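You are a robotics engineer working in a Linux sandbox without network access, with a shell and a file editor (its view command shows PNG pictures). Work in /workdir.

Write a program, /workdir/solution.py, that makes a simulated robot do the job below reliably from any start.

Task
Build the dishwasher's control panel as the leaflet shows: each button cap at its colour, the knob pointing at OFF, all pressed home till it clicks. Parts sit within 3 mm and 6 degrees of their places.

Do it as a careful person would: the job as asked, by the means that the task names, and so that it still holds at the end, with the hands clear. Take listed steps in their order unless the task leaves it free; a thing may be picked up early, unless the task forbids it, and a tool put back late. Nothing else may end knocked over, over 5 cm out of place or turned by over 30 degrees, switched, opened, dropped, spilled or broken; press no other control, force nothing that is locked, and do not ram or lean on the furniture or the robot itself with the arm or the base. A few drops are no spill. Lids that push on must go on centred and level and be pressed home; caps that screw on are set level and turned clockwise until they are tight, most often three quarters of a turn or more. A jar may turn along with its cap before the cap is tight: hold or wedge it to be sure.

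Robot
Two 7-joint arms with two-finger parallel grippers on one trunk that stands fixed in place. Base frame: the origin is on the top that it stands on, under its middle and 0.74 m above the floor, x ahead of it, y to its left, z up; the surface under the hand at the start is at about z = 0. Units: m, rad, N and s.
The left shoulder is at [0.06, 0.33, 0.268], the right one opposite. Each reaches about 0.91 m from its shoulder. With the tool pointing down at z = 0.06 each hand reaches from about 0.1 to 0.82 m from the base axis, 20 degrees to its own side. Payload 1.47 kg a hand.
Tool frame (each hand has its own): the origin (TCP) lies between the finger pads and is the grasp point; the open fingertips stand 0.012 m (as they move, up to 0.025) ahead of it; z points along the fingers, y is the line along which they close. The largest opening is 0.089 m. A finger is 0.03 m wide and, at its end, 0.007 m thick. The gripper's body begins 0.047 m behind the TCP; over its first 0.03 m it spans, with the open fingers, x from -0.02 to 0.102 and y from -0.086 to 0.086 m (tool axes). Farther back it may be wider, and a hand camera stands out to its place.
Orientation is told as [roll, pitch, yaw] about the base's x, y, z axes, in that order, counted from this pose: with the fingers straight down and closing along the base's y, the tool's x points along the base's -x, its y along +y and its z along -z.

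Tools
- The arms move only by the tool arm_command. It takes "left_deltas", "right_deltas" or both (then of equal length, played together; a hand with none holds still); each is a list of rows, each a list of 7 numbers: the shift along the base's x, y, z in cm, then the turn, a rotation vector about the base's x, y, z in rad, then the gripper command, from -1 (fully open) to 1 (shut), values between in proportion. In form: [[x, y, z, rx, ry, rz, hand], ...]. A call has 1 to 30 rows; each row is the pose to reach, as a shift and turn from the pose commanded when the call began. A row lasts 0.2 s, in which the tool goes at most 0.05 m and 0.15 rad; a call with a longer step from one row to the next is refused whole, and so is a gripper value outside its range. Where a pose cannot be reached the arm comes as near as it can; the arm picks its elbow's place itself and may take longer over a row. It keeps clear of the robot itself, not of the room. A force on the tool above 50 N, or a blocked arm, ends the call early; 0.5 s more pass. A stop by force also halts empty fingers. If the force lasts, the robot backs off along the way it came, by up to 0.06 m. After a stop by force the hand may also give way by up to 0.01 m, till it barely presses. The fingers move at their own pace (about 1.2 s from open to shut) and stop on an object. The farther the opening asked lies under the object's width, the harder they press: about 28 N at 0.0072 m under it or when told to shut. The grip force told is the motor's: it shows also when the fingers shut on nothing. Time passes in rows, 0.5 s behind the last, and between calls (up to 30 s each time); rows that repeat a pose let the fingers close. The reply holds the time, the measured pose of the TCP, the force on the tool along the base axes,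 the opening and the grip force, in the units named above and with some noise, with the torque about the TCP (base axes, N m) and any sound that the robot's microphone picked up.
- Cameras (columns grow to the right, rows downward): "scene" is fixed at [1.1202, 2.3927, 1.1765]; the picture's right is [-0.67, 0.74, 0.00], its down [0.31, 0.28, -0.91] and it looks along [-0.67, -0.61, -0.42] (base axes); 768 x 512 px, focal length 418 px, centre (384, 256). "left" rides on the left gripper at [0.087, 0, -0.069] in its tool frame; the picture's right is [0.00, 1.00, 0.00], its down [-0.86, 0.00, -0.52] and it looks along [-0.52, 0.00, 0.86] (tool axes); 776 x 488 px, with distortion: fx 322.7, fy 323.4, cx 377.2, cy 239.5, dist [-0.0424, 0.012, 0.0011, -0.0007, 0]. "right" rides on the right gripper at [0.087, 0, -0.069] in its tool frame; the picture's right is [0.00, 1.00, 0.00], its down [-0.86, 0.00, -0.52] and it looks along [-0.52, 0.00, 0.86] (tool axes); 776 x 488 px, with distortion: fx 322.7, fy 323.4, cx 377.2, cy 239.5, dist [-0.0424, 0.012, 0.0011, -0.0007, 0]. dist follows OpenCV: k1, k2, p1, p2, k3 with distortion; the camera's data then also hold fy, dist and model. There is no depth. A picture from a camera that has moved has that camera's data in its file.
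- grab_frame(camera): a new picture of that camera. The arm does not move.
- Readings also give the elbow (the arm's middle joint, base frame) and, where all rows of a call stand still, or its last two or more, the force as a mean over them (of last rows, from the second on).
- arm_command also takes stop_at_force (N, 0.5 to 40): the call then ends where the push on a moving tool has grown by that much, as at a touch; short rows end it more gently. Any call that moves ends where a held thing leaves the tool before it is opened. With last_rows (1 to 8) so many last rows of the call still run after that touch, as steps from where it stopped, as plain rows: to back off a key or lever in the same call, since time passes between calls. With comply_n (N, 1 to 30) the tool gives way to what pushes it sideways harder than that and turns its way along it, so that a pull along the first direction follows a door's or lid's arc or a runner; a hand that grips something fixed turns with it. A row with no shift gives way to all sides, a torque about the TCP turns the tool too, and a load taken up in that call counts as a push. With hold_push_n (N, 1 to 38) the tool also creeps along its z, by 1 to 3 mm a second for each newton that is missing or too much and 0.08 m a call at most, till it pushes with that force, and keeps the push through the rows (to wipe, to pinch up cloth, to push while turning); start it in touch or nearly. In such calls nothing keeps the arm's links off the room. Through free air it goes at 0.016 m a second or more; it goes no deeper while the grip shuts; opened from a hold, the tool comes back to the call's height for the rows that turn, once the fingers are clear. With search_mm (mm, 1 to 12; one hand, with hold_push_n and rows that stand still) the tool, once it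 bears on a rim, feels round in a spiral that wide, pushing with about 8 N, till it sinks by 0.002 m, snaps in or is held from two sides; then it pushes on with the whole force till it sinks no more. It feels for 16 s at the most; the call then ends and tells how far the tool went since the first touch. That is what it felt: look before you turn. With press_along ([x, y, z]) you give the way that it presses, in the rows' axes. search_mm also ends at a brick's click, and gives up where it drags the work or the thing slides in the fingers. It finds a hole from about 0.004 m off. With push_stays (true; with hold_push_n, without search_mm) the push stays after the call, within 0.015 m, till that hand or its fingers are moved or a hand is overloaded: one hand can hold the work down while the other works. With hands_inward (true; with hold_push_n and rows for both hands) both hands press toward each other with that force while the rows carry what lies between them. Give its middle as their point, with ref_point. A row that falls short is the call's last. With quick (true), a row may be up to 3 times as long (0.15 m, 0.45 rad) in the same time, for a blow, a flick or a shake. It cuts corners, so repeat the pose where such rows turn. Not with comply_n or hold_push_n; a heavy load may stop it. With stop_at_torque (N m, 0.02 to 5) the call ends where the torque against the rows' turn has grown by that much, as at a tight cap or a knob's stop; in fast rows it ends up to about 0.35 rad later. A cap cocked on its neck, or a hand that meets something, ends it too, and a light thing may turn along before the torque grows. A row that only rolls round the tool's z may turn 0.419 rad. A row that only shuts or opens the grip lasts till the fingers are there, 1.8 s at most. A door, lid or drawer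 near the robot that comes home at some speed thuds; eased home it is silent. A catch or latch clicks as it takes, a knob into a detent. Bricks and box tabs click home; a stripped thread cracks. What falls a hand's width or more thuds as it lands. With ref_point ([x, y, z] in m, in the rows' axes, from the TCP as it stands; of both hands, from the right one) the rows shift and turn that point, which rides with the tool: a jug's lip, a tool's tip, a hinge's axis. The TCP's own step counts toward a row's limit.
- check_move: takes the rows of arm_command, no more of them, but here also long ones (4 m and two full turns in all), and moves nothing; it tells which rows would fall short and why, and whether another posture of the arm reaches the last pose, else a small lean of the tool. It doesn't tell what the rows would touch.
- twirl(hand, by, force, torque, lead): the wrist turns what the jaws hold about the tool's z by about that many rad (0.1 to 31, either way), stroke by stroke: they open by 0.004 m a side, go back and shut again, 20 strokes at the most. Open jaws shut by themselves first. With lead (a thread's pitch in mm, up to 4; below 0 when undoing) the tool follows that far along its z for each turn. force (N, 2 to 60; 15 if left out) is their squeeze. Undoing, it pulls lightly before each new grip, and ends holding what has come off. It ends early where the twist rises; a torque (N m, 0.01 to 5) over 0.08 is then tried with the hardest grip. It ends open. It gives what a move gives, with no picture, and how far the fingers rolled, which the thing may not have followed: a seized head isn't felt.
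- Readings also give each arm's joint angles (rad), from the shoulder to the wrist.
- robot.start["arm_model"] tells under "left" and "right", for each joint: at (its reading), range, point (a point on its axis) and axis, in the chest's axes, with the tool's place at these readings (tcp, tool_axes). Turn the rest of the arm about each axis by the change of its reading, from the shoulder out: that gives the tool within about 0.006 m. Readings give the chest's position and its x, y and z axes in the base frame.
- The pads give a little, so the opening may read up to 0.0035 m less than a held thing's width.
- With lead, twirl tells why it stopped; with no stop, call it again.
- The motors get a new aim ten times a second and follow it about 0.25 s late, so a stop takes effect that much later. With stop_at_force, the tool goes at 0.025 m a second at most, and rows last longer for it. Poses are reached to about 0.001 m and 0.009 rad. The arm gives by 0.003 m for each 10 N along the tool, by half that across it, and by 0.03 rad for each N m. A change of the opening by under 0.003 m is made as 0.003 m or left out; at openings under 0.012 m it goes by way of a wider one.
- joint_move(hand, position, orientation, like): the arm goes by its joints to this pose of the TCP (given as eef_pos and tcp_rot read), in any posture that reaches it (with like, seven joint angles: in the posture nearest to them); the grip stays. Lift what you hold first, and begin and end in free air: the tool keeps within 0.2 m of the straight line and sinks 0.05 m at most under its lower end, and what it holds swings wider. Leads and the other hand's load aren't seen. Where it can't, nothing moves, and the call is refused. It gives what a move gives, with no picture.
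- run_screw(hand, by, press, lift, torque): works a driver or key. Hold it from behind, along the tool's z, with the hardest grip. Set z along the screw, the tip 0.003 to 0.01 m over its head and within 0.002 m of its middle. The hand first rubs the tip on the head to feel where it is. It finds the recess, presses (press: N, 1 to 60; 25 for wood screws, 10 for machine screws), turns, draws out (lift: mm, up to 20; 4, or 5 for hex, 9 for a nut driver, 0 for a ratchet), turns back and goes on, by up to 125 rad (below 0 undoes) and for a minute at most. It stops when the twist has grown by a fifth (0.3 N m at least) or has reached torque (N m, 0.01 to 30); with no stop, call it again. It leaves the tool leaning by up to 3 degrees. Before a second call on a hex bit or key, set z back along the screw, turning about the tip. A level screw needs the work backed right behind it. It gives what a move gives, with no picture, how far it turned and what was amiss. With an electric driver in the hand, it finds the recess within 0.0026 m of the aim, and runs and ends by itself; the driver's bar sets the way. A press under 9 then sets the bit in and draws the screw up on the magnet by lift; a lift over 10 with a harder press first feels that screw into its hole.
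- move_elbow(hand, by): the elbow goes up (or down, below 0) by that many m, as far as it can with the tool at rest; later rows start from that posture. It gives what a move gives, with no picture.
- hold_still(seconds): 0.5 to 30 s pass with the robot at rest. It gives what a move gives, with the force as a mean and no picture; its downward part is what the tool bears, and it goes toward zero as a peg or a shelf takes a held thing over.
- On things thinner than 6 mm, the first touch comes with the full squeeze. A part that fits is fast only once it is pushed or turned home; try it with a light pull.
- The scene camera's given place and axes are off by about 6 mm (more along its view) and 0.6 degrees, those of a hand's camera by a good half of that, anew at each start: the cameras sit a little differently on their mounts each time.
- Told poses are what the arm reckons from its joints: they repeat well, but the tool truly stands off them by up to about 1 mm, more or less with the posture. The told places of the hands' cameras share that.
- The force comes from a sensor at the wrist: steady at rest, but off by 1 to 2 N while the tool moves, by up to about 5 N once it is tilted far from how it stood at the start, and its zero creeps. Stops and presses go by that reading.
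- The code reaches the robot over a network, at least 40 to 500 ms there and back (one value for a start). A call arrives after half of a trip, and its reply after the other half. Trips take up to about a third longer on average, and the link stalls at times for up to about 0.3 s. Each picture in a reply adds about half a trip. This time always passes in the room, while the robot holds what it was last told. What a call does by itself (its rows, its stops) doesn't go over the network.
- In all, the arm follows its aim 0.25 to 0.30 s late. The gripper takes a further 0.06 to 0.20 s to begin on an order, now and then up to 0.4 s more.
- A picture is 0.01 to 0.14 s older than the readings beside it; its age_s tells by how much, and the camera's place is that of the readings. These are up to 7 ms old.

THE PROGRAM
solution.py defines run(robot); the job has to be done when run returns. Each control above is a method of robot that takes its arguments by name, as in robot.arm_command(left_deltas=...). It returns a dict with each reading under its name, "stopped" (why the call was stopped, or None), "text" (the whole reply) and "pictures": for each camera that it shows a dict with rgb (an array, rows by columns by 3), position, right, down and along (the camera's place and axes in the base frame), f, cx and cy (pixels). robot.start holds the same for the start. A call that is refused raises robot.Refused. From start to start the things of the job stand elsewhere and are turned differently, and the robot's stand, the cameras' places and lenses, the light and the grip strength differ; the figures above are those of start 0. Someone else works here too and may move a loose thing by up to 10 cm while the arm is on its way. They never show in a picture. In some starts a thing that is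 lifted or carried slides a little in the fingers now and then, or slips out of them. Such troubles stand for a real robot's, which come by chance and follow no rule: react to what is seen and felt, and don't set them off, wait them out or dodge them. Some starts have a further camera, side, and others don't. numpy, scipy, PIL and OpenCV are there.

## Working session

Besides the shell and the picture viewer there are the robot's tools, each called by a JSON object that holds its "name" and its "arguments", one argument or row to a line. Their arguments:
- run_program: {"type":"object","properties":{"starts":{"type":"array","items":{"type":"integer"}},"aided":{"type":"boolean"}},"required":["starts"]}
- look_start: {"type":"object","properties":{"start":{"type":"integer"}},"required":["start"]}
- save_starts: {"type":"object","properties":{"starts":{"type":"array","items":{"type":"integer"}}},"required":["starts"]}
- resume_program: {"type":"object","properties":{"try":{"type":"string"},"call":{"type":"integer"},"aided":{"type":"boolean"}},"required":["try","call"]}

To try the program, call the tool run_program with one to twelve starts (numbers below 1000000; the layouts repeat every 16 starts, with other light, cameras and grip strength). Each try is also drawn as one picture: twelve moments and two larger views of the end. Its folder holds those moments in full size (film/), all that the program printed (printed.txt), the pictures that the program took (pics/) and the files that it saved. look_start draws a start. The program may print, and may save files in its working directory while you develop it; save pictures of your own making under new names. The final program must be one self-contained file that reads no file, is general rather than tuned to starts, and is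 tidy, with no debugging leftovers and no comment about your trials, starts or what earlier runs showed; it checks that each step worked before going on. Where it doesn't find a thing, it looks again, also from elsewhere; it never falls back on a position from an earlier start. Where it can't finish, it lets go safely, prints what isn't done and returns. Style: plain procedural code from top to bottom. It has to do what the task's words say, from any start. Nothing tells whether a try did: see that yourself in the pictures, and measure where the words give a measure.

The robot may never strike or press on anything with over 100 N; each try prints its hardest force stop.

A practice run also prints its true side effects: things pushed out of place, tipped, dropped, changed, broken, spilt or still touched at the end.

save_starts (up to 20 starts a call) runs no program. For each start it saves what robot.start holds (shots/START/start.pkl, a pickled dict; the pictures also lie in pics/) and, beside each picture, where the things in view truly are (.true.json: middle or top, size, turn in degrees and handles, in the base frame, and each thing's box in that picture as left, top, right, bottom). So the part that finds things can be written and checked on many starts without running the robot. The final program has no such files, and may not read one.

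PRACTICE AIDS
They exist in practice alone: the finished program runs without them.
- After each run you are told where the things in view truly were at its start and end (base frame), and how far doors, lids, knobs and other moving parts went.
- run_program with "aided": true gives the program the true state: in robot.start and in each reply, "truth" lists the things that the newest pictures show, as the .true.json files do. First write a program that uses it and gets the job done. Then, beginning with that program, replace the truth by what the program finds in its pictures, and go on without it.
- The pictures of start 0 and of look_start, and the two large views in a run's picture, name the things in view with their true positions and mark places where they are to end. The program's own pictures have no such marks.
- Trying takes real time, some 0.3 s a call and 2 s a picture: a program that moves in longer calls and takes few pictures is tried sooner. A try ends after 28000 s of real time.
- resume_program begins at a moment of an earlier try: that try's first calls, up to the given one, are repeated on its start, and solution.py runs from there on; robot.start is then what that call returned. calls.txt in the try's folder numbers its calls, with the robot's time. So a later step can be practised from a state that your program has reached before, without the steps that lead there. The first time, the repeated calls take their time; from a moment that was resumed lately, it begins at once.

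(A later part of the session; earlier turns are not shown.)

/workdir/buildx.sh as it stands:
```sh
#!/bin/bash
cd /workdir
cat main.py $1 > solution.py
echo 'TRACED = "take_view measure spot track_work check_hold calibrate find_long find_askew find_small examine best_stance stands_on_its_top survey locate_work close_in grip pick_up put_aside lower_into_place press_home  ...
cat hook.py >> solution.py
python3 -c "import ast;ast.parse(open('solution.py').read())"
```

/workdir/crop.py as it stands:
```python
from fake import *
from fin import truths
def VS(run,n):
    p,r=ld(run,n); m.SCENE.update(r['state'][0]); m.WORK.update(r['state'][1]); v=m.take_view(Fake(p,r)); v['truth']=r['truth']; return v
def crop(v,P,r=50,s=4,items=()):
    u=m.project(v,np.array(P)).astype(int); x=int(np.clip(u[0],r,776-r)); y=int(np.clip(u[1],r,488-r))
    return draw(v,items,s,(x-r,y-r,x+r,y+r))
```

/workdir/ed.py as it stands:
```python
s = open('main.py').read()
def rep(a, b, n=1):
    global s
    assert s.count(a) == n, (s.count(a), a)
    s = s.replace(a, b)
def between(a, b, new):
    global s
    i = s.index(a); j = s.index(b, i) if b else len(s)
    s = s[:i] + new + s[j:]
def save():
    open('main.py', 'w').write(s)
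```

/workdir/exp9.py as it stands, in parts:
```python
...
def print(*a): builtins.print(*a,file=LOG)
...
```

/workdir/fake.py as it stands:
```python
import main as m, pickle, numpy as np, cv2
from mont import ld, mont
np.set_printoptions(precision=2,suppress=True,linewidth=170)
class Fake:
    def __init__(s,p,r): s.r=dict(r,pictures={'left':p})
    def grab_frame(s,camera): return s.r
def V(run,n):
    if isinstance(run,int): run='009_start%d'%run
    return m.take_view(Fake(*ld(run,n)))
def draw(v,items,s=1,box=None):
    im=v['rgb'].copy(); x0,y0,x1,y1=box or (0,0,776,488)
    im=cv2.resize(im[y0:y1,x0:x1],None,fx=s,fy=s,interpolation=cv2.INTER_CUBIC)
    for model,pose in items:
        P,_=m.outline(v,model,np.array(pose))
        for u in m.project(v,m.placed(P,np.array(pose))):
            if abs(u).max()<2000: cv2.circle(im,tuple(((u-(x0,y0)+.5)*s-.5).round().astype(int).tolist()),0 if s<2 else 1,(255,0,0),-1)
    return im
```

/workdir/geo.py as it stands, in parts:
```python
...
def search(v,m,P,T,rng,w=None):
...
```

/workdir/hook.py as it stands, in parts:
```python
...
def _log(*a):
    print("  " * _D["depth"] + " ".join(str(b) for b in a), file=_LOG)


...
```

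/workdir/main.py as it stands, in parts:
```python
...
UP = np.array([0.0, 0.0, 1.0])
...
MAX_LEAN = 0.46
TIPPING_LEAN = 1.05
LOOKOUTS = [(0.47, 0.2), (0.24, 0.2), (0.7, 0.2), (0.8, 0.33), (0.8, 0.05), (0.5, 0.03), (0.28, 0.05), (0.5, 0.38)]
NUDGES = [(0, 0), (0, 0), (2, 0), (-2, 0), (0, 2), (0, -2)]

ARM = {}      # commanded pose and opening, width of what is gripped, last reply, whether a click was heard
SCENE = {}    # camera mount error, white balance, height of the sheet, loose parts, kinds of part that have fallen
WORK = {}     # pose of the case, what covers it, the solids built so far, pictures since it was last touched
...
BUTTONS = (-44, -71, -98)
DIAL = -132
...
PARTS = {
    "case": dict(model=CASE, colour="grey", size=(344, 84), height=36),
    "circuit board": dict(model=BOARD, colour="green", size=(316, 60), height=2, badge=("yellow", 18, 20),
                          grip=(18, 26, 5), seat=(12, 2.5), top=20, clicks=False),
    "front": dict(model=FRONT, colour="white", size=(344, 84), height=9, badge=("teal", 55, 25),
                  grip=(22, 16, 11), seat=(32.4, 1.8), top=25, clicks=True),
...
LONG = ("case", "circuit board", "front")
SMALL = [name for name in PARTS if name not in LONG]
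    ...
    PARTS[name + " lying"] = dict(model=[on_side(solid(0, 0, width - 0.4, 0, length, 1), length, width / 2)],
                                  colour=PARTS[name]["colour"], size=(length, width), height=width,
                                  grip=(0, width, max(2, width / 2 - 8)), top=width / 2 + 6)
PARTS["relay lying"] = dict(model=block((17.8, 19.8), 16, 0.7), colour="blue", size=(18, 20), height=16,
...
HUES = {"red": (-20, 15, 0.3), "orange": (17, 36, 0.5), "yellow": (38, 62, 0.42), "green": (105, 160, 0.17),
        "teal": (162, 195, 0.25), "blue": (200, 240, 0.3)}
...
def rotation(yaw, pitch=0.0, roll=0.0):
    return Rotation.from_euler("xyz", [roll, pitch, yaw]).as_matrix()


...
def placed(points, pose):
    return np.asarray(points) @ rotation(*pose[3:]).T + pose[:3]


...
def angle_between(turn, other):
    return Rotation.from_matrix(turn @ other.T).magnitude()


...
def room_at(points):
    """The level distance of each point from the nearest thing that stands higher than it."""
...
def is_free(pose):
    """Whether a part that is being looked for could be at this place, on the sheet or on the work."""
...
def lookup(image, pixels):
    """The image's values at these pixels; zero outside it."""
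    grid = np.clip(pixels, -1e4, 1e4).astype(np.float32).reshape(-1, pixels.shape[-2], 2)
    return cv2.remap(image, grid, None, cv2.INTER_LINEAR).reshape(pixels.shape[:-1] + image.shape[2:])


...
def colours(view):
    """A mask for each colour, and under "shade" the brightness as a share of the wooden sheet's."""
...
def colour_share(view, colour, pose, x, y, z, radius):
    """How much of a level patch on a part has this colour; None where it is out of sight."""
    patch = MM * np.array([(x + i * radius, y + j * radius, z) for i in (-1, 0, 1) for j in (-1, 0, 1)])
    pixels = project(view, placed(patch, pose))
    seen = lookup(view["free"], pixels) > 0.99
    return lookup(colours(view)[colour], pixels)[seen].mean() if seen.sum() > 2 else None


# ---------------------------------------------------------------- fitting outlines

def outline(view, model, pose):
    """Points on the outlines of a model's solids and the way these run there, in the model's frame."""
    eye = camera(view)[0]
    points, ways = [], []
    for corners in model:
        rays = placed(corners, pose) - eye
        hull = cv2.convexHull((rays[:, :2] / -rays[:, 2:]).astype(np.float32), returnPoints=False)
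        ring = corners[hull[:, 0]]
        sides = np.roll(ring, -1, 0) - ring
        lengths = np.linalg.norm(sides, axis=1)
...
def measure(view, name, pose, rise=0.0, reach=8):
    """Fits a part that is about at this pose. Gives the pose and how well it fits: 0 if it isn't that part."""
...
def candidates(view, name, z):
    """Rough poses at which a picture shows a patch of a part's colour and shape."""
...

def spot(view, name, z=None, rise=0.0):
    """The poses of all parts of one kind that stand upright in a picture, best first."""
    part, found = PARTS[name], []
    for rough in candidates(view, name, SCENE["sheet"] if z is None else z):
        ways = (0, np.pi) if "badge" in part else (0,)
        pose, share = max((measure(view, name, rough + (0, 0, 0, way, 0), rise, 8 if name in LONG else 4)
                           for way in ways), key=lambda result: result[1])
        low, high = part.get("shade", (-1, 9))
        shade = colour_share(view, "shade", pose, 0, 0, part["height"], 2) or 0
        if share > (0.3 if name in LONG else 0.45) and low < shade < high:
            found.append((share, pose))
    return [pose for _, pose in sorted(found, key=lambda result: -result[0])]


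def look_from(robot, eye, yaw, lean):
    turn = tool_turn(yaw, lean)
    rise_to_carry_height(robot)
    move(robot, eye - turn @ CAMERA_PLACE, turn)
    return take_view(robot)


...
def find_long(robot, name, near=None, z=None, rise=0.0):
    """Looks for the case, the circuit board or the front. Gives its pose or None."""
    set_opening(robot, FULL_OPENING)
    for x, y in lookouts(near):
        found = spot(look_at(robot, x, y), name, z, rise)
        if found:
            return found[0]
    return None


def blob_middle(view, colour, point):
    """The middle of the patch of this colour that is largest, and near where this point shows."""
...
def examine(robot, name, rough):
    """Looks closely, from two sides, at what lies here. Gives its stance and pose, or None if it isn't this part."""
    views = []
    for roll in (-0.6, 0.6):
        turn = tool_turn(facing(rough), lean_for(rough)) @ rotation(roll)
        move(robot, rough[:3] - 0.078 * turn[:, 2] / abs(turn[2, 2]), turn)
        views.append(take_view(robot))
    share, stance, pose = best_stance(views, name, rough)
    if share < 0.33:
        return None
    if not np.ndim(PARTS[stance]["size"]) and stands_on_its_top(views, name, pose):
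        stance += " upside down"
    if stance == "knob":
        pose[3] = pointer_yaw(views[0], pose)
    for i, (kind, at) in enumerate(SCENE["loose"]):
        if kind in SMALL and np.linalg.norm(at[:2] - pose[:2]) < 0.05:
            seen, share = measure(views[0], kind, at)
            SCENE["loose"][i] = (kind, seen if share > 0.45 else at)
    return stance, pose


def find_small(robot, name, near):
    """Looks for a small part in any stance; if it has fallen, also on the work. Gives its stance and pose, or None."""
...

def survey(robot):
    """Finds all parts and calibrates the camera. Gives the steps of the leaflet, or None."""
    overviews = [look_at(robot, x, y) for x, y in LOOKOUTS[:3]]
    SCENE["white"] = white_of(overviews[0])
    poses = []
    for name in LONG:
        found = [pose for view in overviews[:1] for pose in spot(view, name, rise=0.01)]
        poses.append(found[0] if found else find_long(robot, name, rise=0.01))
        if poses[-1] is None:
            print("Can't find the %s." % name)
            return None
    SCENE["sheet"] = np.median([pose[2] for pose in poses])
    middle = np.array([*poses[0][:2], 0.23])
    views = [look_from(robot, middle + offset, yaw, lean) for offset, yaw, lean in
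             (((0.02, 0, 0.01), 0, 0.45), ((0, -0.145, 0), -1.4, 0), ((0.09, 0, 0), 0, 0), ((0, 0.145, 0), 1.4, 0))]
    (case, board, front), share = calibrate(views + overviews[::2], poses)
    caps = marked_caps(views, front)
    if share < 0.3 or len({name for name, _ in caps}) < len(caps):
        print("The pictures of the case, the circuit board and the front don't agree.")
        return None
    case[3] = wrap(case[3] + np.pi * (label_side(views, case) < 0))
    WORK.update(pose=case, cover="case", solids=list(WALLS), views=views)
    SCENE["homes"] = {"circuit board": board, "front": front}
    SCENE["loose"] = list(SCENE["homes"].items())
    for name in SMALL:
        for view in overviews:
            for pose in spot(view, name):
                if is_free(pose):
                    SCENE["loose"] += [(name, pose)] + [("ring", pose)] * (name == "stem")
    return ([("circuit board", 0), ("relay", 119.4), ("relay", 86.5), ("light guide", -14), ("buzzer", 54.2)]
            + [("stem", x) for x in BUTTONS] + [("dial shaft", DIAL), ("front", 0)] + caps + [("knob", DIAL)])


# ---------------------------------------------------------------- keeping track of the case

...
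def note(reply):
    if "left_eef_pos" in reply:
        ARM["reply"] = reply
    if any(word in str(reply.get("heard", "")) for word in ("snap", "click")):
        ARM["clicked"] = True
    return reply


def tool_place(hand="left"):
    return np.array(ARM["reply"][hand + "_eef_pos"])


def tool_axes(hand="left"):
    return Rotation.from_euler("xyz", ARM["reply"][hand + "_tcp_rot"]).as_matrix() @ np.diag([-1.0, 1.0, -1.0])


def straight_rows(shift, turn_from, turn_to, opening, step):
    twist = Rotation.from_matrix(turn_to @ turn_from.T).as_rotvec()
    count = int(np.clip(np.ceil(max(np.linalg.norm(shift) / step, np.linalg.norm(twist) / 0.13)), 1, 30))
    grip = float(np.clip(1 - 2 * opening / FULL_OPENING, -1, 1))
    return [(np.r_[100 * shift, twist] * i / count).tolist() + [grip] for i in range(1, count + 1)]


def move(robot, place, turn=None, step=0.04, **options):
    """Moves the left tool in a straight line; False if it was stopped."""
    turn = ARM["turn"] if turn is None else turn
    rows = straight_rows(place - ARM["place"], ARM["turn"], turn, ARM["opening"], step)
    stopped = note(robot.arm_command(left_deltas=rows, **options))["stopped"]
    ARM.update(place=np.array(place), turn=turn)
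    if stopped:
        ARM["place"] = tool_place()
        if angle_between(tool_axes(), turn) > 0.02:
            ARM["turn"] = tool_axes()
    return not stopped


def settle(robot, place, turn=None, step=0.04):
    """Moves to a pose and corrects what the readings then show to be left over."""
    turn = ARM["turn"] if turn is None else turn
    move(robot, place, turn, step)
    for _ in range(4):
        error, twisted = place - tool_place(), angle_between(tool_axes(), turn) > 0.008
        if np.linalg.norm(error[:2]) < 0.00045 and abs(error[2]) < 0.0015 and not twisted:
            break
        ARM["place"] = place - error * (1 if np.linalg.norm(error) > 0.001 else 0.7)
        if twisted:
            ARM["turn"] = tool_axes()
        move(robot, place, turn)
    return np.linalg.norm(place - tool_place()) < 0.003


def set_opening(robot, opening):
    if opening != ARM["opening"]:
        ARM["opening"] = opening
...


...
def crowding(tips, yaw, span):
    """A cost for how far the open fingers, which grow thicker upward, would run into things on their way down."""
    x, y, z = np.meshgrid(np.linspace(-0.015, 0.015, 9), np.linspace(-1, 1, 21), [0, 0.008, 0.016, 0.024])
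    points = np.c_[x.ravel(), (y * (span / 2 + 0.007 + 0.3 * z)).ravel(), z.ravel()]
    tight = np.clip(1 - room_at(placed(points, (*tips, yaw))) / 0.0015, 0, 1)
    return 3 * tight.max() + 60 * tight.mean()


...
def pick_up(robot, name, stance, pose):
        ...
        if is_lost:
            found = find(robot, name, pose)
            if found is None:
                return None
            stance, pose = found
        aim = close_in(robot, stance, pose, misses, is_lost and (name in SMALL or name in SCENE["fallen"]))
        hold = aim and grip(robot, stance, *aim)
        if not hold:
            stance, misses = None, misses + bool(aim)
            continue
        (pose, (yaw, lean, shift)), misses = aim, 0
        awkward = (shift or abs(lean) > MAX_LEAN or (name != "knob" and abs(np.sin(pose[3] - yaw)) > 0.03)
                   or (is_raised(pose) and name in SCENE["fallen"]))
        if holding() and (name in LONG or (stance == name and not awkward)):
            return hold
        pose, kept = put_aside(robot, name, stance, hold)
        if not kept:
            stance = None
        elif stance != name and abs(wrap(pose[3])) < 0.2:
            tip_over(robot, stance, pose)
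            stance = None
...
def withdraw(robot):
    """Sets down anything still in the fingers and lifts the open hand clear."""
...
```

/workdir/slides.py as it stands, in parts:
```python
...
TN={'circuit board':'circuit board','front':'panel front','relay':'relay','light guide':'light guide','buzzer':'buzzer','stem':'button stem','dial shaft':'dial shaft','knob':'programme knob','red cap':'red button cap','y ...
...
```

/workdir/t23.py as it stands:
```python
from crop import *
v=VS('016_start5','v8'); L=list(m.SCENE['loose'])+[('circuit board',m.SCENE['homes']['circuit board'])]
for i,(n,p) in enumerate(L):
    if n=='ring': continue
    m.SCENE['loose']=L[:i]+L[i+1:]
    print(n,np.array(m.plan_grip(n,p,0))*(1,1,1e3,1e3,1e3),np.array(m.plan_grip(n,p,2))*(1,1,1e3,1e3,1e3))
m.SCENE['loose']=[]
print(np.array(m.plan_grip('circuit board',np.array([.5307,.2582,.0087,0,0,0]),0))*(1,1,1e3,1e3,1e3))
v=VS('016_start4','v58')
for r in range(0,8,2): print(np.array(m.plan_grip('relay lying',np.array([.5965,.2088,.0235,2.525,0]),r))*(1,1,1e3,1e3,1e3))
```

View /workdir/z.png

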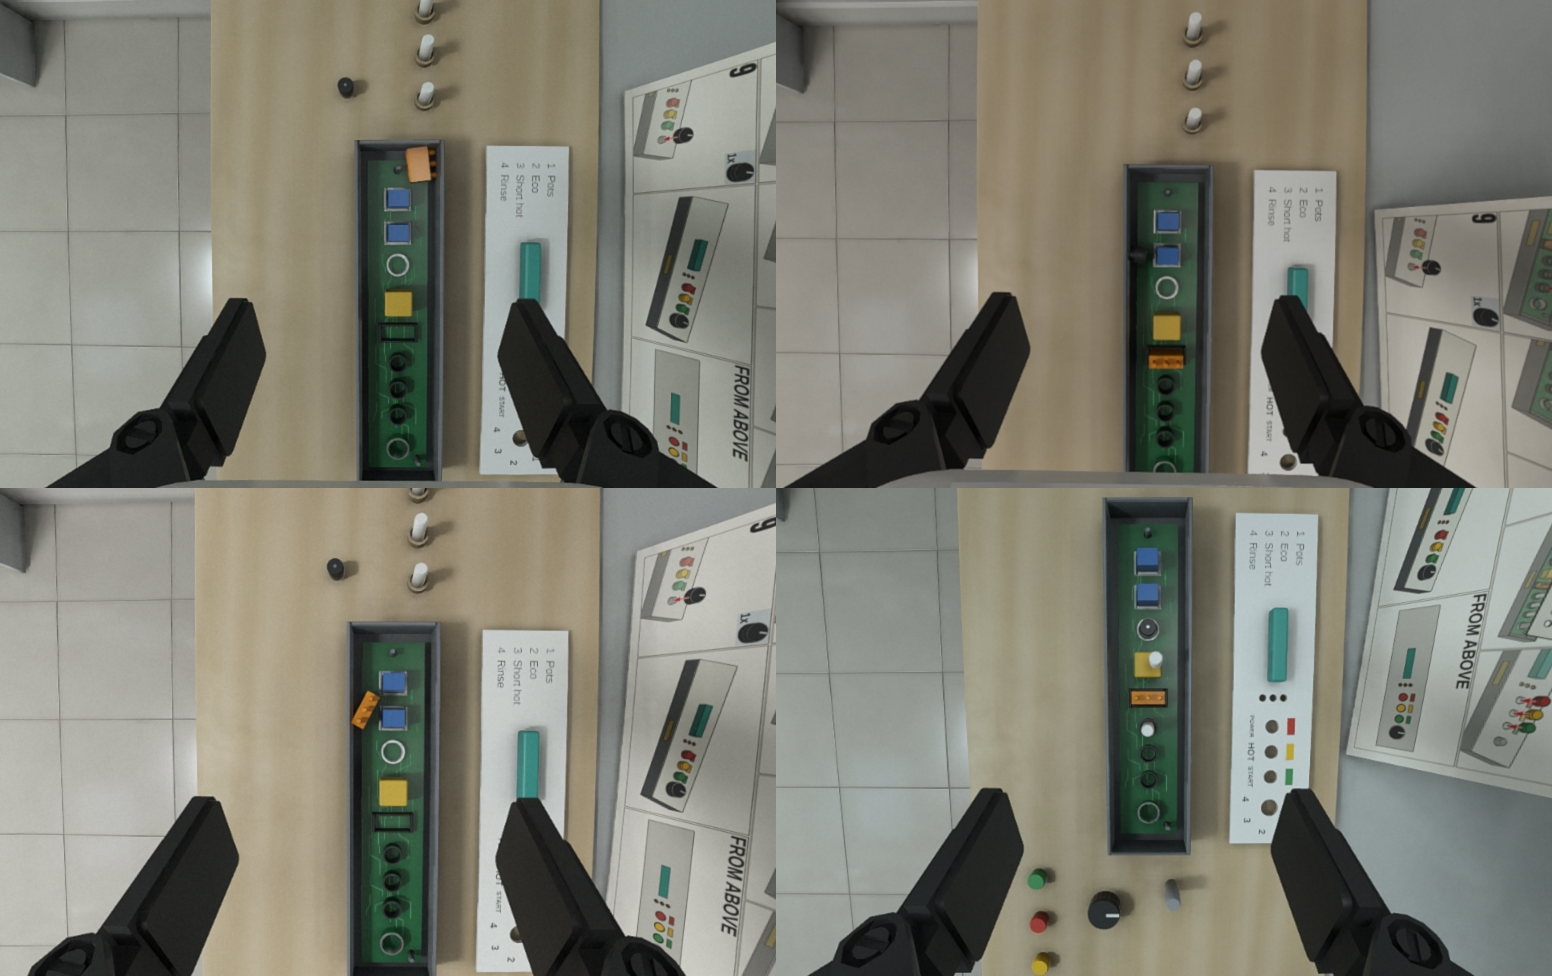

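```bash
cd /workdir
sed -n 1338,1343p runs/017_start1/calls.txt | cut -c1-400
cat > t32.py <<'E'
from crop import *
import re,glob,pickle,sys
from slides import TN
rows=[]
for d in sorted(glob.glob('runs/01[567]*')):
    L=open(d+'/log.txt').read().split('\n'); stop=None
    for i,l in enumerate(L):
        if re.search(r'< fit_part\s+= False',l) and '017' in d and ('start1' in d or 'start7' in d) and i>1100: break
        g=re.search(r'> best_stance \[\[(v\d+), (v\d+)\], ([a-z ]+), P\(([-\d.]+) ([-\d.]+) ([-\d.]+)',l)
        if not g: continue
        h=re.search(r'= \[([\d.]+), ([a-z ]+), P\(([-\d.]+) ([-\d.]+) ([-\d.]+) y([-\d.]+)',L[i+1])
        pose=np.array([float(h[3])/1e3,float(h[4])/1e3,float(h[5])/1e3,np.radians(float(h[6])),0])
        vs=[VS(d[5:],g[k]) for k in (1,2)]
        T=[t for v in vs for t in (v['truth'] or []) if t['name']==TN[g[3]]]
        dist=min([np.linalg.norm(np.array(t['centre'][:2])-pose[:2]) for t in T]+[1])
        part=m.PARTS[h[2]]; 
        col=[m.colour_share(v,part['colour'],pose,0,0,part['height'],min(np.min(part['size'])/4,5)) for v in vs]
        sh=[m.colour_share(v,'shade',pose,0,0,part['height'],2) for v in vs]
        rows.append((g[3],float(g[6])>15,dist<.007,float(h[1]),d[5:],g[1],h[2],pose,float(g[6]),col,sh))
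pickle.dump(rows,open('ex.pkl','wb'))
for name in sorted({r[0] for r in rows}):
    for raised in (False,True):
        for true in (True,False):
            S=sorted(r[3] for r in rows if r[:3]==(name,raised,true))
            if S: print(name,'raised' if raised else 'sheet',true,len(S),np.round(np.percentile(S,[0,10,50,90,100]),2))
E
python3 t32.py
```

```text
1338 2017.2 s arm_command
1339 2019.1 s arm_command
1340 2020.2 s arm_command
1341 2020.3 s grab_frame
1342 2024.2 s arm_command
1343 2024.3 s grab_frame
buzzer sheet True 9 [0.2  0.6  0.79 0.81 0.81]
buzzer sheet False 15 [0.12 0.14 0.23 0.3  0.46]
buzzer raised False 76 [0.13 0.26 0.36 0.45 0.56]
dial shaft sheet True 7 [0.51 0.53 0.59 0.7  0.72]
dial shaft sheet False 30 [0.18 0.35 0.39 0.46 0.7 ]
dial shaft raised True 1 [0.59 0.59 0.59 0.59 0.59]
dial shaft raised False 23 [0.21 0.23 0.39 0.45 0.48]
green cap sheet True 4 [0.6  0.61 0.66 0.76 0.79]
knob sheet True 56 [0.26 0.45 0.73 0.8  0.87]
knob sheet False 2 [0.61 0.62 0.68 0.73 0.75]
knob raised True 2 [0.76 0.76 0.77 0.77 0.78]
light guide sheet True 6 [0.28 0.28 0.58 0.87 0.87]
light guide sheet False 2 [0.29 0.3  0.33 0.36 0.37]
light guide raised True 44 [0.36 0.41 0.52 0.57 0.64]
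light guide raised False 2 [0.36 0.36 0.36 0.36 0.36]
red cap sheet True 1 [0.8 0.8 0.8 0.8 0.8]
red cap raised True 1 [0.69 0.69 0.69 0.69 0.69]
relay sheet True 39 [0.64 0.7  0.84 0.94 0.95]
relay sheet False 1 [0. 0. 0. 0. 0.]
relay raised True 13 [0.54 0.57 0.66 0.71 0.75]
stem sheet True 38 [0.3  0.52 0.62 0.7  0.85]
stem sheet False 21 [0.26 0.36 0.48 0.51 0.51]
stem raised True 2 [0.43 0.44 0.47 0.51 0.52]
stem raised False 54 [0.22 0.33 0.39 0.48 0.51]
```

```bash
cd /workdir && cat > t33.py <<'E'
from crop import *
import re,glob,pickle,sys
from multiprocessing import Pool
NOM={'relay':[(.76,.31),(.81,.31)],'light guide':[(.815,.24)],'buzzer':[(.76,.24)],'stem':[(.75,.16),(.795,.16),(.84,.16)],'dial shaft':[(.305,.16)],'knob':[(.28,.235)],'red cap':[(.263,.31),(.211,.31),(.315,.31)]}
NOM['yellow cap']=NOM['green cap']=NOM['red cap']
def job(d):
    out=[]
    VS(d[5:],'v8'); S=dict(m.SCENE); W=dict(m.WORK)
    for vn in ('v1','v2','v3'):
        v=VS(d[5:],vn); m.SCENE.update(S); m.WORK.update(W); m.SCENE['loose']=list(S['homes'].items())
        for name in m.SMALL:
            part=m.PARTS[name]
            for rough in m.candidates(v,name,S['sheet']):
                pose,share=m.measure(v,name,rough,0,4)
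                low,high=part.get('shade',(-1,9)); shade=m.colour_share(v,'shade',pose,0,0,part['height'],2) or 0
                if share>.45 and low<shade<high and m.is_free(pose):
                    col=m.colour_share(v,part['colour'],pose,0,0,part['height'],min(np.min(part['size'])/4,5))
                    out.append((d[5:],vn,name,min(np.linalg.norm(pose[:2]-p) for p in NOM[name])<.005,share,col,pose[:2]))
    return out
R=sum(Pool(8).map(job,sorted(glob.glob('runs/01[012567]*'))),[])
for name in m.SMALL:
    best={}
    for r in R:
        if r[2]==name and r[3]: k=(r[0],tuple(np.round(r[6]/.02))); best[k]=max(best.get(k,0),r[4])
    print(name,len(best),np.round(np.percentile(list(best.values()),[0,5,50]),2),'min colour',min(r[5] or 0 for r in R if r[2]==name and r[3]))
for r in R:
    if not r[3]: print(r)
E
nproc; python3 t33.py
```

```text
2multiprocessing.pool.RemoteTraceback: 
"""
Traceback (most recent call last):
  File "/workdir/t33.py", line 10, in job
    v=VS(d[5:],vn); m.SCENE.update(S); m.WORK.update(W); m.SCENE['loose']=list(S['homes'].items())
                                                                               ~^^^^^^^^^
KeyError: 'homes'
"""

The above exception was the direct cause of the following exception:

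Traceback (most recent call last):
  File "/workdir/t33.py", line 20, in <module>
    R=sum(Pool(8).map(job,sorted(glob.glob('runs/01[012567]*'))),[])
          ~~~~~~~~~~~^^^^^^^^^^^^^^^^^^^^^^^^^^^^^^^^^^^^^^^^^^^
KeyError: 'homes'
```

```bash
cd /workdir && python3 - <<'E'
s=open('t33.py').read()
s=s.replace("m.SCENE['loose']=list(S['homes'].items())","m.SCENE['loose']=[('circuit board',np.array([.53,.305,.009,0,0])),('front',np.array([.53,.055,.009,0,0]))]").replace('Pool(8)','Pool(2)')
open('t33.py','w').write(s)
E
time python3 t33.py
```

```text
relay 86 [0.6  0.66 0.78] min colour 1.0
light guide 43 [0.51 0.61 0.77] min colour 1.0
buzzer 43 [0.65 0.69 0.78] min colour 0.8674045
stem 128 [0.46 0.56 0.69] min colour 1.0
dial shaft 43 [0.53 0.56 0.64] min colour 0.99294704
knob 43 [0.65 0.67 0.74] min colour 0.8715278
red cap 49 [0.5  0.56 0.69] min colour 1.0
yellow cap 59 [0.5  0.53 0.66] min colour 0.8263889
green cap 55 [0.47 0.56 0.69] min colour 1.0
('012_start41', 'v3', 'dial shaft', np.False_, np.float64(0.4805194805194805), np.float32(0.44444445), array([0.76, 0.24]))
('012_start42', 'v1', 'buzzer', np.False_, np.float64(0.4594594594594595), np.float32(0.37217882), array([0.31, 0.16]))
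('012_start43', 'v1', 'buzzer', np.False_, np.float64(0.525), np.float32(0.87421876), array([0.22, 0.03]))
('017_start9', 'v1', 'buzzer', np.False_, np.float64(0.4888888888888889), np.float32(0.965625), array([0.22, 0.38]))
real	3m3.647s
user	5m25.306s
sys	0m8.457s
```

```bash
cd /workdir && python3 - <<'E'
import pickle,numpy as np
np.set_printoptions(precision=2,suppress=True,linewidth=170)
R=pickle.load(open('ex.pkl','rb'))
f=lambda a:[None if x is None else round(float(x),2) for x in a]
seen=set()
for r in R:
    if (not r[2] and r[3]>.44) or (r[2] and r[3]<.5):
        k=(r[0],r[4],r[2],tuple(np.round(r[7][:2]/.02)))
        if k in seen: continue
        seen.add(k); print(r[2],r[3],r[4],r[5],r[6],(r[7][:3]*1e3).round(),f(r[9]),f(r[10]))
E
```

```text
False 0.746 016_start1 v110 knob [318. 203.  10.] [1.0, 1.0] [0.06, 0.02]
True 0.262 016_start1 v114 knob lying [600. 323.  10.] [1.0, 0.61] [0.28, 0.49]
True 0.486 016_start7 v76 knob [344. 208.   9.] [0.89, 0.89] [0.27, 0.31]
False 0.606 016_start9 v86 knob [337. 205.  10.] [0.99, 1.0] [0.09, 0.03]
True 0.269 016_start9 v94 knob lying [600. 324.  10.] [1.0, 0.69] [0.29, 0.47]
True 0.497 017_start0 v31 light guide lying [676. 165.  21.] [1.0, 1.0] [1.07, 1.13]
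True 0.305 017_start0 v47 light guide [599. 309.   8.] [1.0, 1.0] [0.87, 1.09]
False 0.449 017_start0 v85 buzzer lying [570. 160.  30.] [0.33, 0.0] [0.32, 0.21]
True 0.197 017_start0 v103 buzzer [603. 315.   8.] [0.55, 0.33] [0.1, 0.13]
False 0.462 017_start0 v105 buzzer lying [530. 322.   8.] [0.67, 0.88] [0.3, 0.2]
False 0.449 017_start0 v124 buzzer lying [565. 164.  22.] [0.44, 0.0] [0.13, 0.16]
False 0.51 017_start0 v179 stem lying [777.  -3.   8.] [1.0, 1.0] [1.29, 1.31]
False 0.5 017_start0 v219 stem lying [792.  -5.   8.] [1.0, 1.0] [1.25, 1.31]
True 0.365 017_start1 v19 light guide lying [510. 166.  30.] [1.0, 1.0] [0.87, 1.08]
True 0.397 017_start1 v31 light guide lying [510. 167.  30.] [1.0, 1.0] [1.01, 1.07]
False 0.487 017_start1 v102 buzzer [486. 186.  19.] [0.56, 0.56] [0.07, 0.04]
False 0.564 017_start1 v133 buzzer lying [362. 160.  27.] [0.67, 0.67] [0.34, 0.35]
False 0.449 017_start1 v305 dial shaft lying [420. 289.  10.] [0.67, 0.67] [0.91, 1.28]
False 0.46 017_start5 v168 stem lying [618. 164.  16.] [0.0, 0.0] [0.41, 0.45]
False 0.46 017_start5 v190 stem lying [603. 163.  22.] [1.0, 1.0] [0.5, 0.59]
False 0.441 017_start5 v277 dial shaft lying [655. 256.  23.] [0.72, 1.0] [0.38, 0.23]
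False 0.483 017_start5 v289 dial shaft lying [703. 193.  23.] [1.0, 1.0] [0.41, 0.46]
False 0.449 017_start5 v321 dial shaft lying [700. 245.  24.] [0.9, 0.67] [0.42, 0.48]
False 0.46 017_start6 v55 stem lying [454. 147.  21.] [1.0, 1.0] [0.43, 0.5]
False 0.49 017_start6 v59 stem lying [466. 150.  22.] [1.0, 1.0] [0.43, 0.49]
False 0.46 017_start6 v67 stem lying [446. 156.  23.] [1.0, 1.0] [0.44, 0.5]
False 0.48 017_start6 v71 stem lying [415. 160.  22.] [1.0, 1.0] [0.45, 0.5]
False 0.49 017_start6 v87 stem lying [450. 172.  22.] [1.0, 1.0] [0.43, 0.5]
False 0.47 017_start6 v115 stem lying [394. 189.  22.] [1.0, 1.0] [0.41, 0.51]
True 0.457 017_start7 v19 light guide [682. 164.  17.] [1.0, 1.0] [0.99, 1.07]
True 0.471 017_start7 v39 light guide [682. 170.  16.] [1.0, 1.0] [0.98, 1.06]
False 0.474 017_start7 v96 buzzer [486. 189.  18.] [0.6, 0.45] [0.08, 0.08]
True 0.296 017_start7 v198 stem [598. 320.   9.] [0.9, 1.0] [1.0, 0.72]
False 0.448 017_start7 v247 dial shaft [602. 318.   9.] [0.89, 1.0] [1.07, 0.79]
False 0.49 017_start9 v52 stem lying [522. 223.  24.] [0.67, 1.0] [0.66, 0.23]
True 0.429 017_start9 v96 stem [494. 195.  23.] [1.0, 1.0] [1.09, 1.26]
False 0.698 017_start9 v118 dial shaft [599. 321.   9.] [1.0, 1.0] [0.66, 0.9]
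```

```bash
cd /workdir && python3 - <<'E'
import pickle,numpy as np
np.set_printoptions(precision=2,suppress=True,linewidth=170)
R=pickle.load(open('ex.pkl','rb'))
for name in ('buzzer','knob','stem','dial shaft'):
  for st in (name,name+' lying'):
    for true in (True,False):
        A=np.array([[r[3],np.mean([x or 0 for x in r[9]]),np.mean([x or 0 for x in r[10]])] for r in R if r[6]==st and r[2]==true and r[3]>.38])
        if len(A): print(st,true,len(A),'share',np.percentile(A[:,0],[0,50,100]),'col',np.percentile(A[:,1],[0,10,50,100]),'shade',np.percentile(A[:,2],[0,10,50,90,100]),'prod',np.percentile(A[:,0]*A[:,1],[0,10,90,100]))
E
```

```text
buzzer True 4 share [0.74 0.76 0.8 ] col [0.67 0.73 0.89 1.  ] shade [0.33 0.36 0.43 0.5  0.53] prod [0.49 0.55 0.73 0.74]
buzzer False 5 share [0.38 0.43 0.49] col [0.38 0.43 0.53 0.56] shade [0.06 0.06 0.08 0.17 0.22] prod [0.15 0.18 0.26 0.27]
buzzer lying True 4 share [0.7  0.8  0.81] col [0.76 0.77 0.82 0.88] shade [0.35 0.35 0.38 0.42 0.43] prod [0.61 0.62 0.66 0.68]
buzzer lying False 28 share [0.39 0.42 0.56] col [0.09 0.2  0.31 0.77] shade [0.06 0.13 0.26 0.41 0.51] prod [0.03 0.08 0.3  0.38]
knob True 53 share [0.44 0.74 0.87] col [0.83 0.84 0.89 1.  ] shade [0.05 0.29 0.37 0.38 0.41] prod [0.39 0.41 0.71 0.87]
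knob False 2 share [0.61 0.68 0.75] col [0.99 0.99 1.   1.  ] shade [0.04 0.04 0.05 0.06 0.06] prod [0.6  0.62 0.73 0.75]
knob lying True 2 share [0.6 0.7 0.8] col [0.84 0.85 0.89 0.94] shade [0.32 0.32 0.32 0.32 0.32] prod [0.56 0.57 0.66 0.67]
stem True 4 share [0.43 0.61 0.85] col [1. 1. 1. 1.] shade [1.09 1.11 1.16 1.24 1.27] prod [0.43 0.47 0.79 0.85]
stem False 1 share [0.4 0.4 0.4] col [0. 0. 0. 0.] shade [0.37 0.37 0.37 0.37 0.37] prod [0. 0. 0. 0.]
stem lying True 34 share [0.5  0.62 0.76] col [0.93 1.   1.   1.  ] shade [1.09 1.12 1.24 1.28 1.31] prod [0.5  0.53 0.69 0.76]
stem lying False 43 share [0.39 0.46 0.51] col [0.   0.96 1.   1.  ] shade [0.21 0.44 0.48 1.28 1.3 ] prod [0.   0.39 0.51 0.51]
dial shaft True 3 share [0.59 0.69 0.72] col [0.49 0.59 1.   1.  ] shade [0.75 0.76 0.79 0.81 0.82] prod [0.28 0.37 0.71 0.72]
dial shaft False 5 share [0.41 0.45 0.7 ] col [0.93 0.93 0.94 1.  ] shade [0.78 0.81 0.9  0.93 0.93] prod [0.38 0.39 0.59 0.7 ]
dial shaft lying True 5 share [0.51 0.59 0.6 ] col [1. 1. 1. 1.] shade [0.8  0.8  0.8  0.85 0.87] prod [0.51 0.53 0.6  0.6 ]
dial shaft lying False 27 share [0.38 0.41 0.48] col [0.   0.67 0.71 1.  ] shade [0.31 0.36 1.09 1.16 1.2 ] prod [0.   0.26 0.41 0.48]
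```

```bash
cd /workdir && python3 - <<'E'
from ed import *
between('def move(robot','def settle','''def move(robot, place, turn=None, step=0.04, **options):
    """Moves the left tool in a straight line; False if it was stopped or fell short."""
    turn = ARM["turn"] if turn is None else turn
    rows = straight_rows(place - ARM["place"], ARM["turn"], turn, ARM["opening"], step)
    stopped = note(robot.arm_command(left_deltas=rows, **options))["stopped"]
    twist = angle_between(tool_axes(), turn)
    if stopped or np.linalg.norm(tool_place() - place) > 0.007 or twist > 0.06:
        ARM.update(place=tool_place(), turn=turn if twist < 0.02 else tool_axes())
        return False
    ARM.update(place=np.array(place), turn=turn)
    return True


''')
rep('''    return lookup(colours(view)[colour], pixels)[seen].mean() if seen.sum() > 2 else None
''','''    return lookup(colours(view)[colour], pixels)[seen].mean() if seen.sum() > 2 else None


def top_share(views, colour, name, pose, radius):
    """How much of the middle of a part's top has this colour, over the pictures that show it."""
    shares = [colour_share(view, colour, pose, 0, 0, PARTS[name]["height"], radius) for view in views]
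    return np.mean([share for share in shares if share is not None] or [0])


def has_its_shade(views, name, pose):
    """The stems, the dial shaft and the case are told apart by how pale they are."""
    low, high = PARTS[name].get("shade") or (-np.inf, np.inf)
    return low < top_share(views, "shade", name, pose, 2) < high
''')
rep('''                                  colour=PARTS[name]["colour"], size=(length, width), height=width,
                                  grip=(0, width, max(2, width / 2 - 8)), top=width / 2 + 6)''','''                                  colour=PARTS[name]["colour"], shade=PARTS[name].get("shade"), size=(length, width),
                                  height=width, grip=(0, width, max(2, width / 2 - 8)), top=width / 2 + 6)''')
between('def spot(','def look_from','''def spot(view, name, z=None, rise=0.0):
    """All parts of one kind that stand upright in a picture, best first: how well each fits, and its pose."""
    found = []
    for rough in candidates(view, name, SCENE["sheet"] if z is None else z):
        ways = (0, np.pi) if "badge" in PARTS[name] else (0,)
        pose, share = max((measure(view, name, rough + (0, 0, 0, way, 0), rise, 8 if name in LONG else 4)
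                           for way in ways), key=lambda result: result[1])
        if share > (0.3 if name in LONG else 0.45) and has_its_shade([view], name, pose):
            found.append((share, pose))
    return sorted(found, key=lambda result: -result[0])


''')
rep('''        if found:
            return found[0]
    return None


def blob_middle''','''        if found:
            return found[0][1]
    return None


def blob_middle''')
rep('''    if share < 0.33:
        return None
''','''    colour = PARTS[name]["colour"]
    likeness = share if colour in HUES else 0.8 * share * top_share(views, colour, stance, pose, 4)
    if likeness < 0.31 or not has_its_shade(views, stance, pose):
        return None
''')
rep('''        found = [pose for view in overviews[:1] for pose in spot(view, name, rise=0.01)]
        poses.append(found[0] if found else find_long(robot, name, rise=0.01))
''','''        found = spot(overviews[0], name, rise=0.01)
        poses.append(found[0][1] if found else find_long(robot, name, rise=0.01))
''')
between('''    for name in SMALL:
        for view in overviews:''','# ---------------------------------------------------------------- keeping track','''    steps = ([("circuit board", 0), ("relay", 119.4), ("relay", 86.5), ("light guide", -14), ("buzzer", 54.2)]
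             + [("stem", x) for x in BUTTONS] + [("dial shaft", DIAL), ("front", 0)] + caps + [("knob", DIAL)])
    list_small_parts(overviews, [name for name, _ in steps])
    return steps


''')
rep('''def survey(robot):''','''def list_small_parts(views, wanted):
    """Notes where the wanted small parts stand, going by the sightings that fit best."""
    sightings = [(share, name, pose) for name in SMALL for view in views for share, pose in spot(view, name)]
    for _, name, pose in sorted(sightings, key=lambda sighting: -sighting[0]):
        if name in wanted and is_free(pose):
            wanted.remove(name)
            SCENE["loose"] += [(name, pose)] + [("ring", pose)] * (name == "stem")


def survey(robot):''')
rep('''    tight = np.clip(1 - room_at(placed(points, (*tips, yaw))) / 0.0015, 0, 1)
    return 3 * tight.max() + 60 * tight.mean()''','''    tight = np.clip(1 - room_at(placed(points, (*tips, yaw))) / 0.0015, 0, 1)
    return 3 * tight.max() + 150 * np.mean(tight * (1.15 - np.abs(y.ravel())))''')
rep('''            stance, misses = None, misses + bool(aim)
            continue
''','''            stance, misses = None, misses + bool(aim)
            if misses == MAX_MISSES:
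                return None
            continue
''')
rep('TIPPING_LEAN = 1.05\n','TIPPING_LEAN = 1.05\nMAX_MISSES = 10\n')
save()
E
cat > t34.py <<'E'
from crop import *
import pickle
R=pickle.load(open('ex.pkl','rb')); seen=set()
import collections; C=collections.Counter()
for r in R:
    n=int(r[5][1:]); vs=[VS(r[4],'v%d'%k) for k in (n,n+1)]
    colour=m.PARTS[r[0]]['colour']
    like=r[3] if colour in m.HUES else .8*r[3]*m.top_share(vs,colour,r[6],r[7],4)
    ok=like>=.31 and m.has_its_shade(vs,r[6],r[7]); C[r[0],bool(r[2]),bool(ok)]+=1
    k=(r[0],r[4],r[2],tuple(np.round(r[7][:2]/.02)))
    if ok!=r[2] and k not in seen: seen.add(k); print(r[2],r[3],round(like,2),r[4],r[5],r[6],(r[7][:3]*1e3).round())
print(sorted(C.items()))
E
python3 t34.py; python3 t23.py | tail -5
```

```text
False 0.746 0.6 016_start1 v110 knob [318. 203.  10.]
True 0.262 0.18 016_start1 v114 knob lying [600. 323.  10.]
False 0.606 0.48 016_start9 v86 knob [337. 205.  10.]
True 0.269 0.17 016_start9 v94 knob lying [600. 324.  10.]
True 0.305 0.3 017_start0 v47 light guide [599. 309.   8.]
False 0.367 0.37 017_start0 v59 light guide [610. 303.   8.]
True 0.197 0.07 017_start0 v103 buzzer [603. 315.   8.]
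False 0.51 0.41 017_start0 v179 stem lying [777.  -3.   8.]
False 0.5 0.4 017_start0 v219 stem lying [792.  -5.   8.]
False 0.358 0.36 017_start1 v27 light guide lying [517. 169.  30.]
True 0.296 0.22 017_start7 v198 stem [598. 320.   9.]
True 0.586 0.23 017_start7 v230 dial shaft [384. 182.  15.]
False 0.44 0.33 017_start7 v243 dial shaft [602. 319.   9.]
True 0.429 0.31 017_start9 v96 stem [494. 195.  23.]
False 0.698 0.56 017_start9 v118 dial shaft [599. 321.   9.]
[(('buzzer', False, False), 91), (('buzzer', True, False), 1), (('buzzer', True, True), 8), (('dial shaft', False, False), 49), (('dial shaft', False, True), 4), (('dial shaft', True, False), 1), (('dial shaft', True, True), 7), (('green cap', True, True), 4), (('knob', False, True), 2), (('knob', True, False), 3), (('knob', True, True), 55), (('light guide', False, False), 1), (('light guide', False, True), 3), (('light guide', True, False), 3), (('light guide', True, True), 47), (('red cap', True, True), 2), (('relay', False, False), 1), (('relay', True, True), 52), (('stem', False, False), 60), (('stem', False, True), 15), (('stem', True, False), 3), (('stem', True, True), 37)]
[ 0.   0.   0.  26.   2.5]
[ 1.57  0.    0.   26.24  5.  ]
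[-0.62  0.   10.   20.    2.5 ]
[  1.57   0.   -10.    26.24   2.5 ]
[  0.95   0.   -10.    18.     2.5 ]
```

```bash
cd /workdir && cat > exp12.py <<'E'


DROP = ("light guide", "buzzer", "stem", "dial shaft", "red cap", "green cap", "knob")
_lower, _fit, _INJ = lower_into_place, fit_part, {}


def lower_into_place(robot, name, x, hold):
    if name not in DROP or (name, x) in _INJ or (name == "stem" and x == -71):
        return _lower(robot, name, x, hold)
    rng = _INJ.setdefault("rng", np.random.default_rng(int(abs(robot.start["pictures"]["scene"]["position"][0]) * 1e6)))
    _INJ[name, x] = 1
    down, lean, side = rng.uniform(0, 0.04), rng.uniform(0, 0.5), rng.normal(0, 0.004, 3) * (1, 1, 0)
    _log("INJECT", name, round(down, 3), round(lean, 2))
    start, turn = ARM["place"].copy(), ARM["turn"]
    move(robot, start - down * UP + side, rotation(0, -lean) @ turn)
    set_opening(robot, ARM["width"] + 0.01)
    move(robot, start, turn)
    set_opening(robot, 0)
    return False, hold


def fit_part(robot, name, x):
    done = _fit(robot, name, x)
    if not done:
        print("FAILED", name, x)
        withdraw(robot)
    return done or name not in LONG
E
./buildx.sh exp12.py
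```

```text
(no output)
```

{"name": "run_program", "arguments": {
  "starts": [0,1,5,9],
  "aided": true
}}

```text
start 0: the program ran to its end; ended at 1154 s after 818 calls; force stops 0; side effects: none; picture: runs/018_start0/film.png
truly, at the start (base frame, m): panel case middle [0.53, 0.185, 0.027], turned 180.0 degrees; circuit board middle [0.53, 0.305, 0.019], turned 180.0 degrees; light guide middle [0.815, 0.24, 0.023], turned 180.0 degrees; button stem middle [0.75, 0.16, 0.026], turned 180.0 degrees; button stem middle [0.795, 0.16, 0.026], turned 180.0 degrees; button stem middle [0.84, 0.16, 0.026], turned 180.0 degrees; dial shaft middle [0.305, 0.16, 0.027], turned 180.0 degrees; relay middle [0.76, 0.31, 0.018], turned 180.0 degrees; relay middle [0.81, 0.31, 0.018], turned 180.0 degrees; buzzer middle [0.76, 0.24, 0.017], turned 180.0 degrees; panel front middle [0.53, 0.055, 0.022], turned 180.0 degrees; red button cap middle [0.263, 0.31, 0.015], turned 180.0 degrees; yellow button cap middle [0.211, 0.31, 0.015], turned 180.0 degrees; green button cap middle [0.315, 0.31, 0.015], turned 180.0 degrees; programme knob middle [0.28, 0.235, 0.018], turned 180.0 degrees; control panel leaflet middle [0.557, -0.155, 0.133], turned -179.0 degrees
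truly, at the end (base frame, m): panel case middle [0.531, 0.186, 0.027], turned 180.0 degrees; light guide middle [0.518, 0.187, 0.037], turned 180.0 degrees; panel front middle [0.531, 0.186, 0.053], turned -180.0 degrees; red button cap middle [0.487, 0.186, 0.056], turned -162.0 degrees; yellow button cap middle [0.46, 0.186, 0.056], turned 179.0 degrees; green button cap middle [0.433, 0.186, 0.056], turned 175.0 degrees; programme knob middle [0.399, 0.186, 0.058], turned -179.0 degrees; control panel board middle [0.53, 0.18, 0.009], turned 180.0 degrees; control panel leaflet middle [0.557, -0.155, 0.133], turned -179.0 degrees
The control panel is built.

start 1: the program ran to its end; ended at 1016 s after 711 calls; force stops 0; side effects: none; picture: runs/018_start1/film.png
truly, at the start (base frame, m): panel case middle [0.53, 0.185, 0.027], turned -180.0 degrees; circuit board middle [0.53, 0.305, 0.019], turned -180.0 degrees; light guide middle [0.815, 0.24, 0.023], turned -180.0 degrees; button stem middle [0.75, 0.16, 0.026], turned -180.0 degrees; button stem middle [0.795, 0.16, 0.026], turned -180.0 degrees; button stem middle [0.84, 0.16, 0.026], turned -180.0 degrees; dial shaft middle [0.305, 0.16, 0.027], turned -180.0 degrees; relay middle [0.76, 0.31, 0.018], turned -180.0 degrees; relay middle [0.81, 0.31, 0.018], turned -180.0 degrees; buzzer middle [0.76, 0.24, 0.017], turned -180.0 degrees; panel front middle [0.53, 0.055, 0.022], turned -180.0 degrees; red button cap middle [0.263, 0.31, 0.015], turned -180.0 degrees; yellow button cap middle [0.211, 0.31, 0.015], turned -180.0 degrees; green button cap middle [0.315, 0.31, 0.015], turned -180.0 degrees; programme knob middle [0.28, 0.235, 0.018], turned -180.0 degrees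; control panel leaflet middle [0.462, -0.147, 0.133], turned -176.0 degrees
truly, at the end (base frame, m): panel case middle [0.533, 0.185, 0.027], turned -180.0 degrees; circuit board middle [0.533, 0.184, 0.031], turned 180.0 degrees; light guide middle [0.519, 0.185, 0.037], turned -180.0 degrees; panel front middle [0.533, 0.185, 0.053], turned -180.0 degrees; red button cap middle [0.489, 0.185, 0.056], turned -144.0 degrees; yellow button cap middle [0.462, 0.184, 0.056], turned -180.0 degrees; green button cap middle [0.435, 0.184, 0.056], turned 175.0 degrees; programme knob middle [0.401, 0.184, 0.058], turned -179.0 degrees; control panel board middle [0.53, 0.18, 0.009], turned -180.0 degrees; control panel leaflet middle [0.462, -0.147, 0.133], turned -176.0 degrees
The control panel is built.

start 5: the program ran to its end; ended at 1099 s after 791 calls; force stops 0; side effects: none; picture: runs/018_start5/film.png
truly, at the start (base frame, m): panel case middle [0.53, 0.185, 0.027], turned 180.0 degrees; circuit board middle [0.53, 0.305, 0.019], turned 180.0 degrees; light guide middle [0.815, 0.24, 0.023], turned 180.0 degrees; button stem middle [0.75, 0.16, 0.026], turned 180.0 degrees; button stem middle [0.795, 0.16, 0.026], turned 180.0 degrees; button stem middle [0.84, 0.16, 0.026], turned 180.0 degrees; dial shaft middle [0.305, 0.16, 0.027], turned 180.0 degrees; relay middle [0.76, 0.31, 0.018], turned 180.0 degrees; relay middle [0.81, 0.31, 0.018], turned 180.0 degrees; buzzer middle [0.76, 0.24, 0.017], turned 180.0 degrees; panel front middle [0.53, 0.055, 0.022], turned 180.0 degrees; red button cap middle [0.263, 0.31, 0.015], turned 180.0 degrees; yellow button cap middle [0.211, 0.31, 0.015], turned 180.0 degrees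; green button cap middle [0.315, 0.31, 0.015], turned 180.0 degrees; programme knob middle [0.28, 0.235, 0.018], turned 180.0 degrees; control panel leaflet middle [0.572, -0.149, 0.133], turned 177.0 degrees
truly, at the end (base frame, m): panel case middle [0.533, 0.184, 0.027], turned 180.0 degrees; light guide middle [0.518, 0.183, 0.037], turned 180.0 degrees; panel front middle [0.533, 0.184, 0.053], turned 180.0 degrees; red button cap middle [0.489, 0.184, 0.056], turned -177.0 degrees; yellow button cap middle [0.462, 0.184, 0.056], turned -179.0 degrees; green button cap middle [0.435, 0.184, 0.056], turned 178.0 degrees; programme knob middle [0.401, 0.184, 0.058], turned -180.0 degrees; control panel board middle [0.53, 0.18, 0.009], turned 180.0 degrees; control panel leaflet middle [0.572, -0.149, 0.133], turned 177.0 degrees
The control panel is built.

start 9: the program ran to its end; ended at 1445 s after 944 calls; force stops 0; side effects: none; picture: runs/018_start9/film.png
truly, at the start (base frame, m): panel case middle [0.53, 0.185, 0.027], turned 180.0 degrees; circuit board middle [0.53, 0.305, 0.019], turned 180.0 degrees; button stem middle [0.75, 0.16, 0.026], turned 180.0 degrees; button stem middle [0.795, 0.16, 0.026], turned 180.0 degrees; button stem middle [0.84, 0.16, 0.026], turned 180.0 degrees; dial shaft middle [0.305, 0.16, 0.027], turned 180.0 degrees; relay middle [0.76, 0.31, 0.018], turned 180.0 degrees; relay middle [0.81, 0.31, 0.018], turned 180.0 degrees; panel front middle [0.53, 0.055, 0.022], turned 180.0 degrees; green button cap middle [0.315, 0.31, 0.015], turned 180.0 degrees; programme knob middle [0.28, 0.235, 0.018], turned 180.0 degrees; control panel leaflet middle [0.576, -0.159, 0.133], turned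 -172.0 degrees; control panel board middle [0.53, 0.18, 0.009], turned 180.0 degrees
truly, at the end (base frame, m): panel case middle [0.536, 0.187, 0.027], turned 180.0 degrees; circuit board middle [0.535, 0.186, 0.031], turned 180.0 degrees; light guide middle [0.521, 0.186, 0.037], turned 179.0 degrees; button stem middle [0.781, 0.178, 0.015], turned -6.0 degrees; buzzer middle [0.788, 0.274, 0.017], turned -168.0 degrees; panel front middle [0.536, 0.187, 0.053], turned 179.0 degrees; red button cap middle [0.492, 0.187, 0.056], turned -177.0 degrees; yellow button cap middle [0.465, 0.187, 0.056], turned 180.0 degrees; green button cap middle [0.438, 0.187, 0.056], turned 180.0 degrees; programme knob middle [0.404, 0.188, 0.058], turned -180.0 degrees; control panel board middle [0.53, 0.18, 0.009], turned 180.0 degrees; control panel leaflet middle [0.576, -0.159, 0.133], turned -172.0 degrees
FAILED buzzer 54.2
FAILED stem -44
The control panel is built.
```

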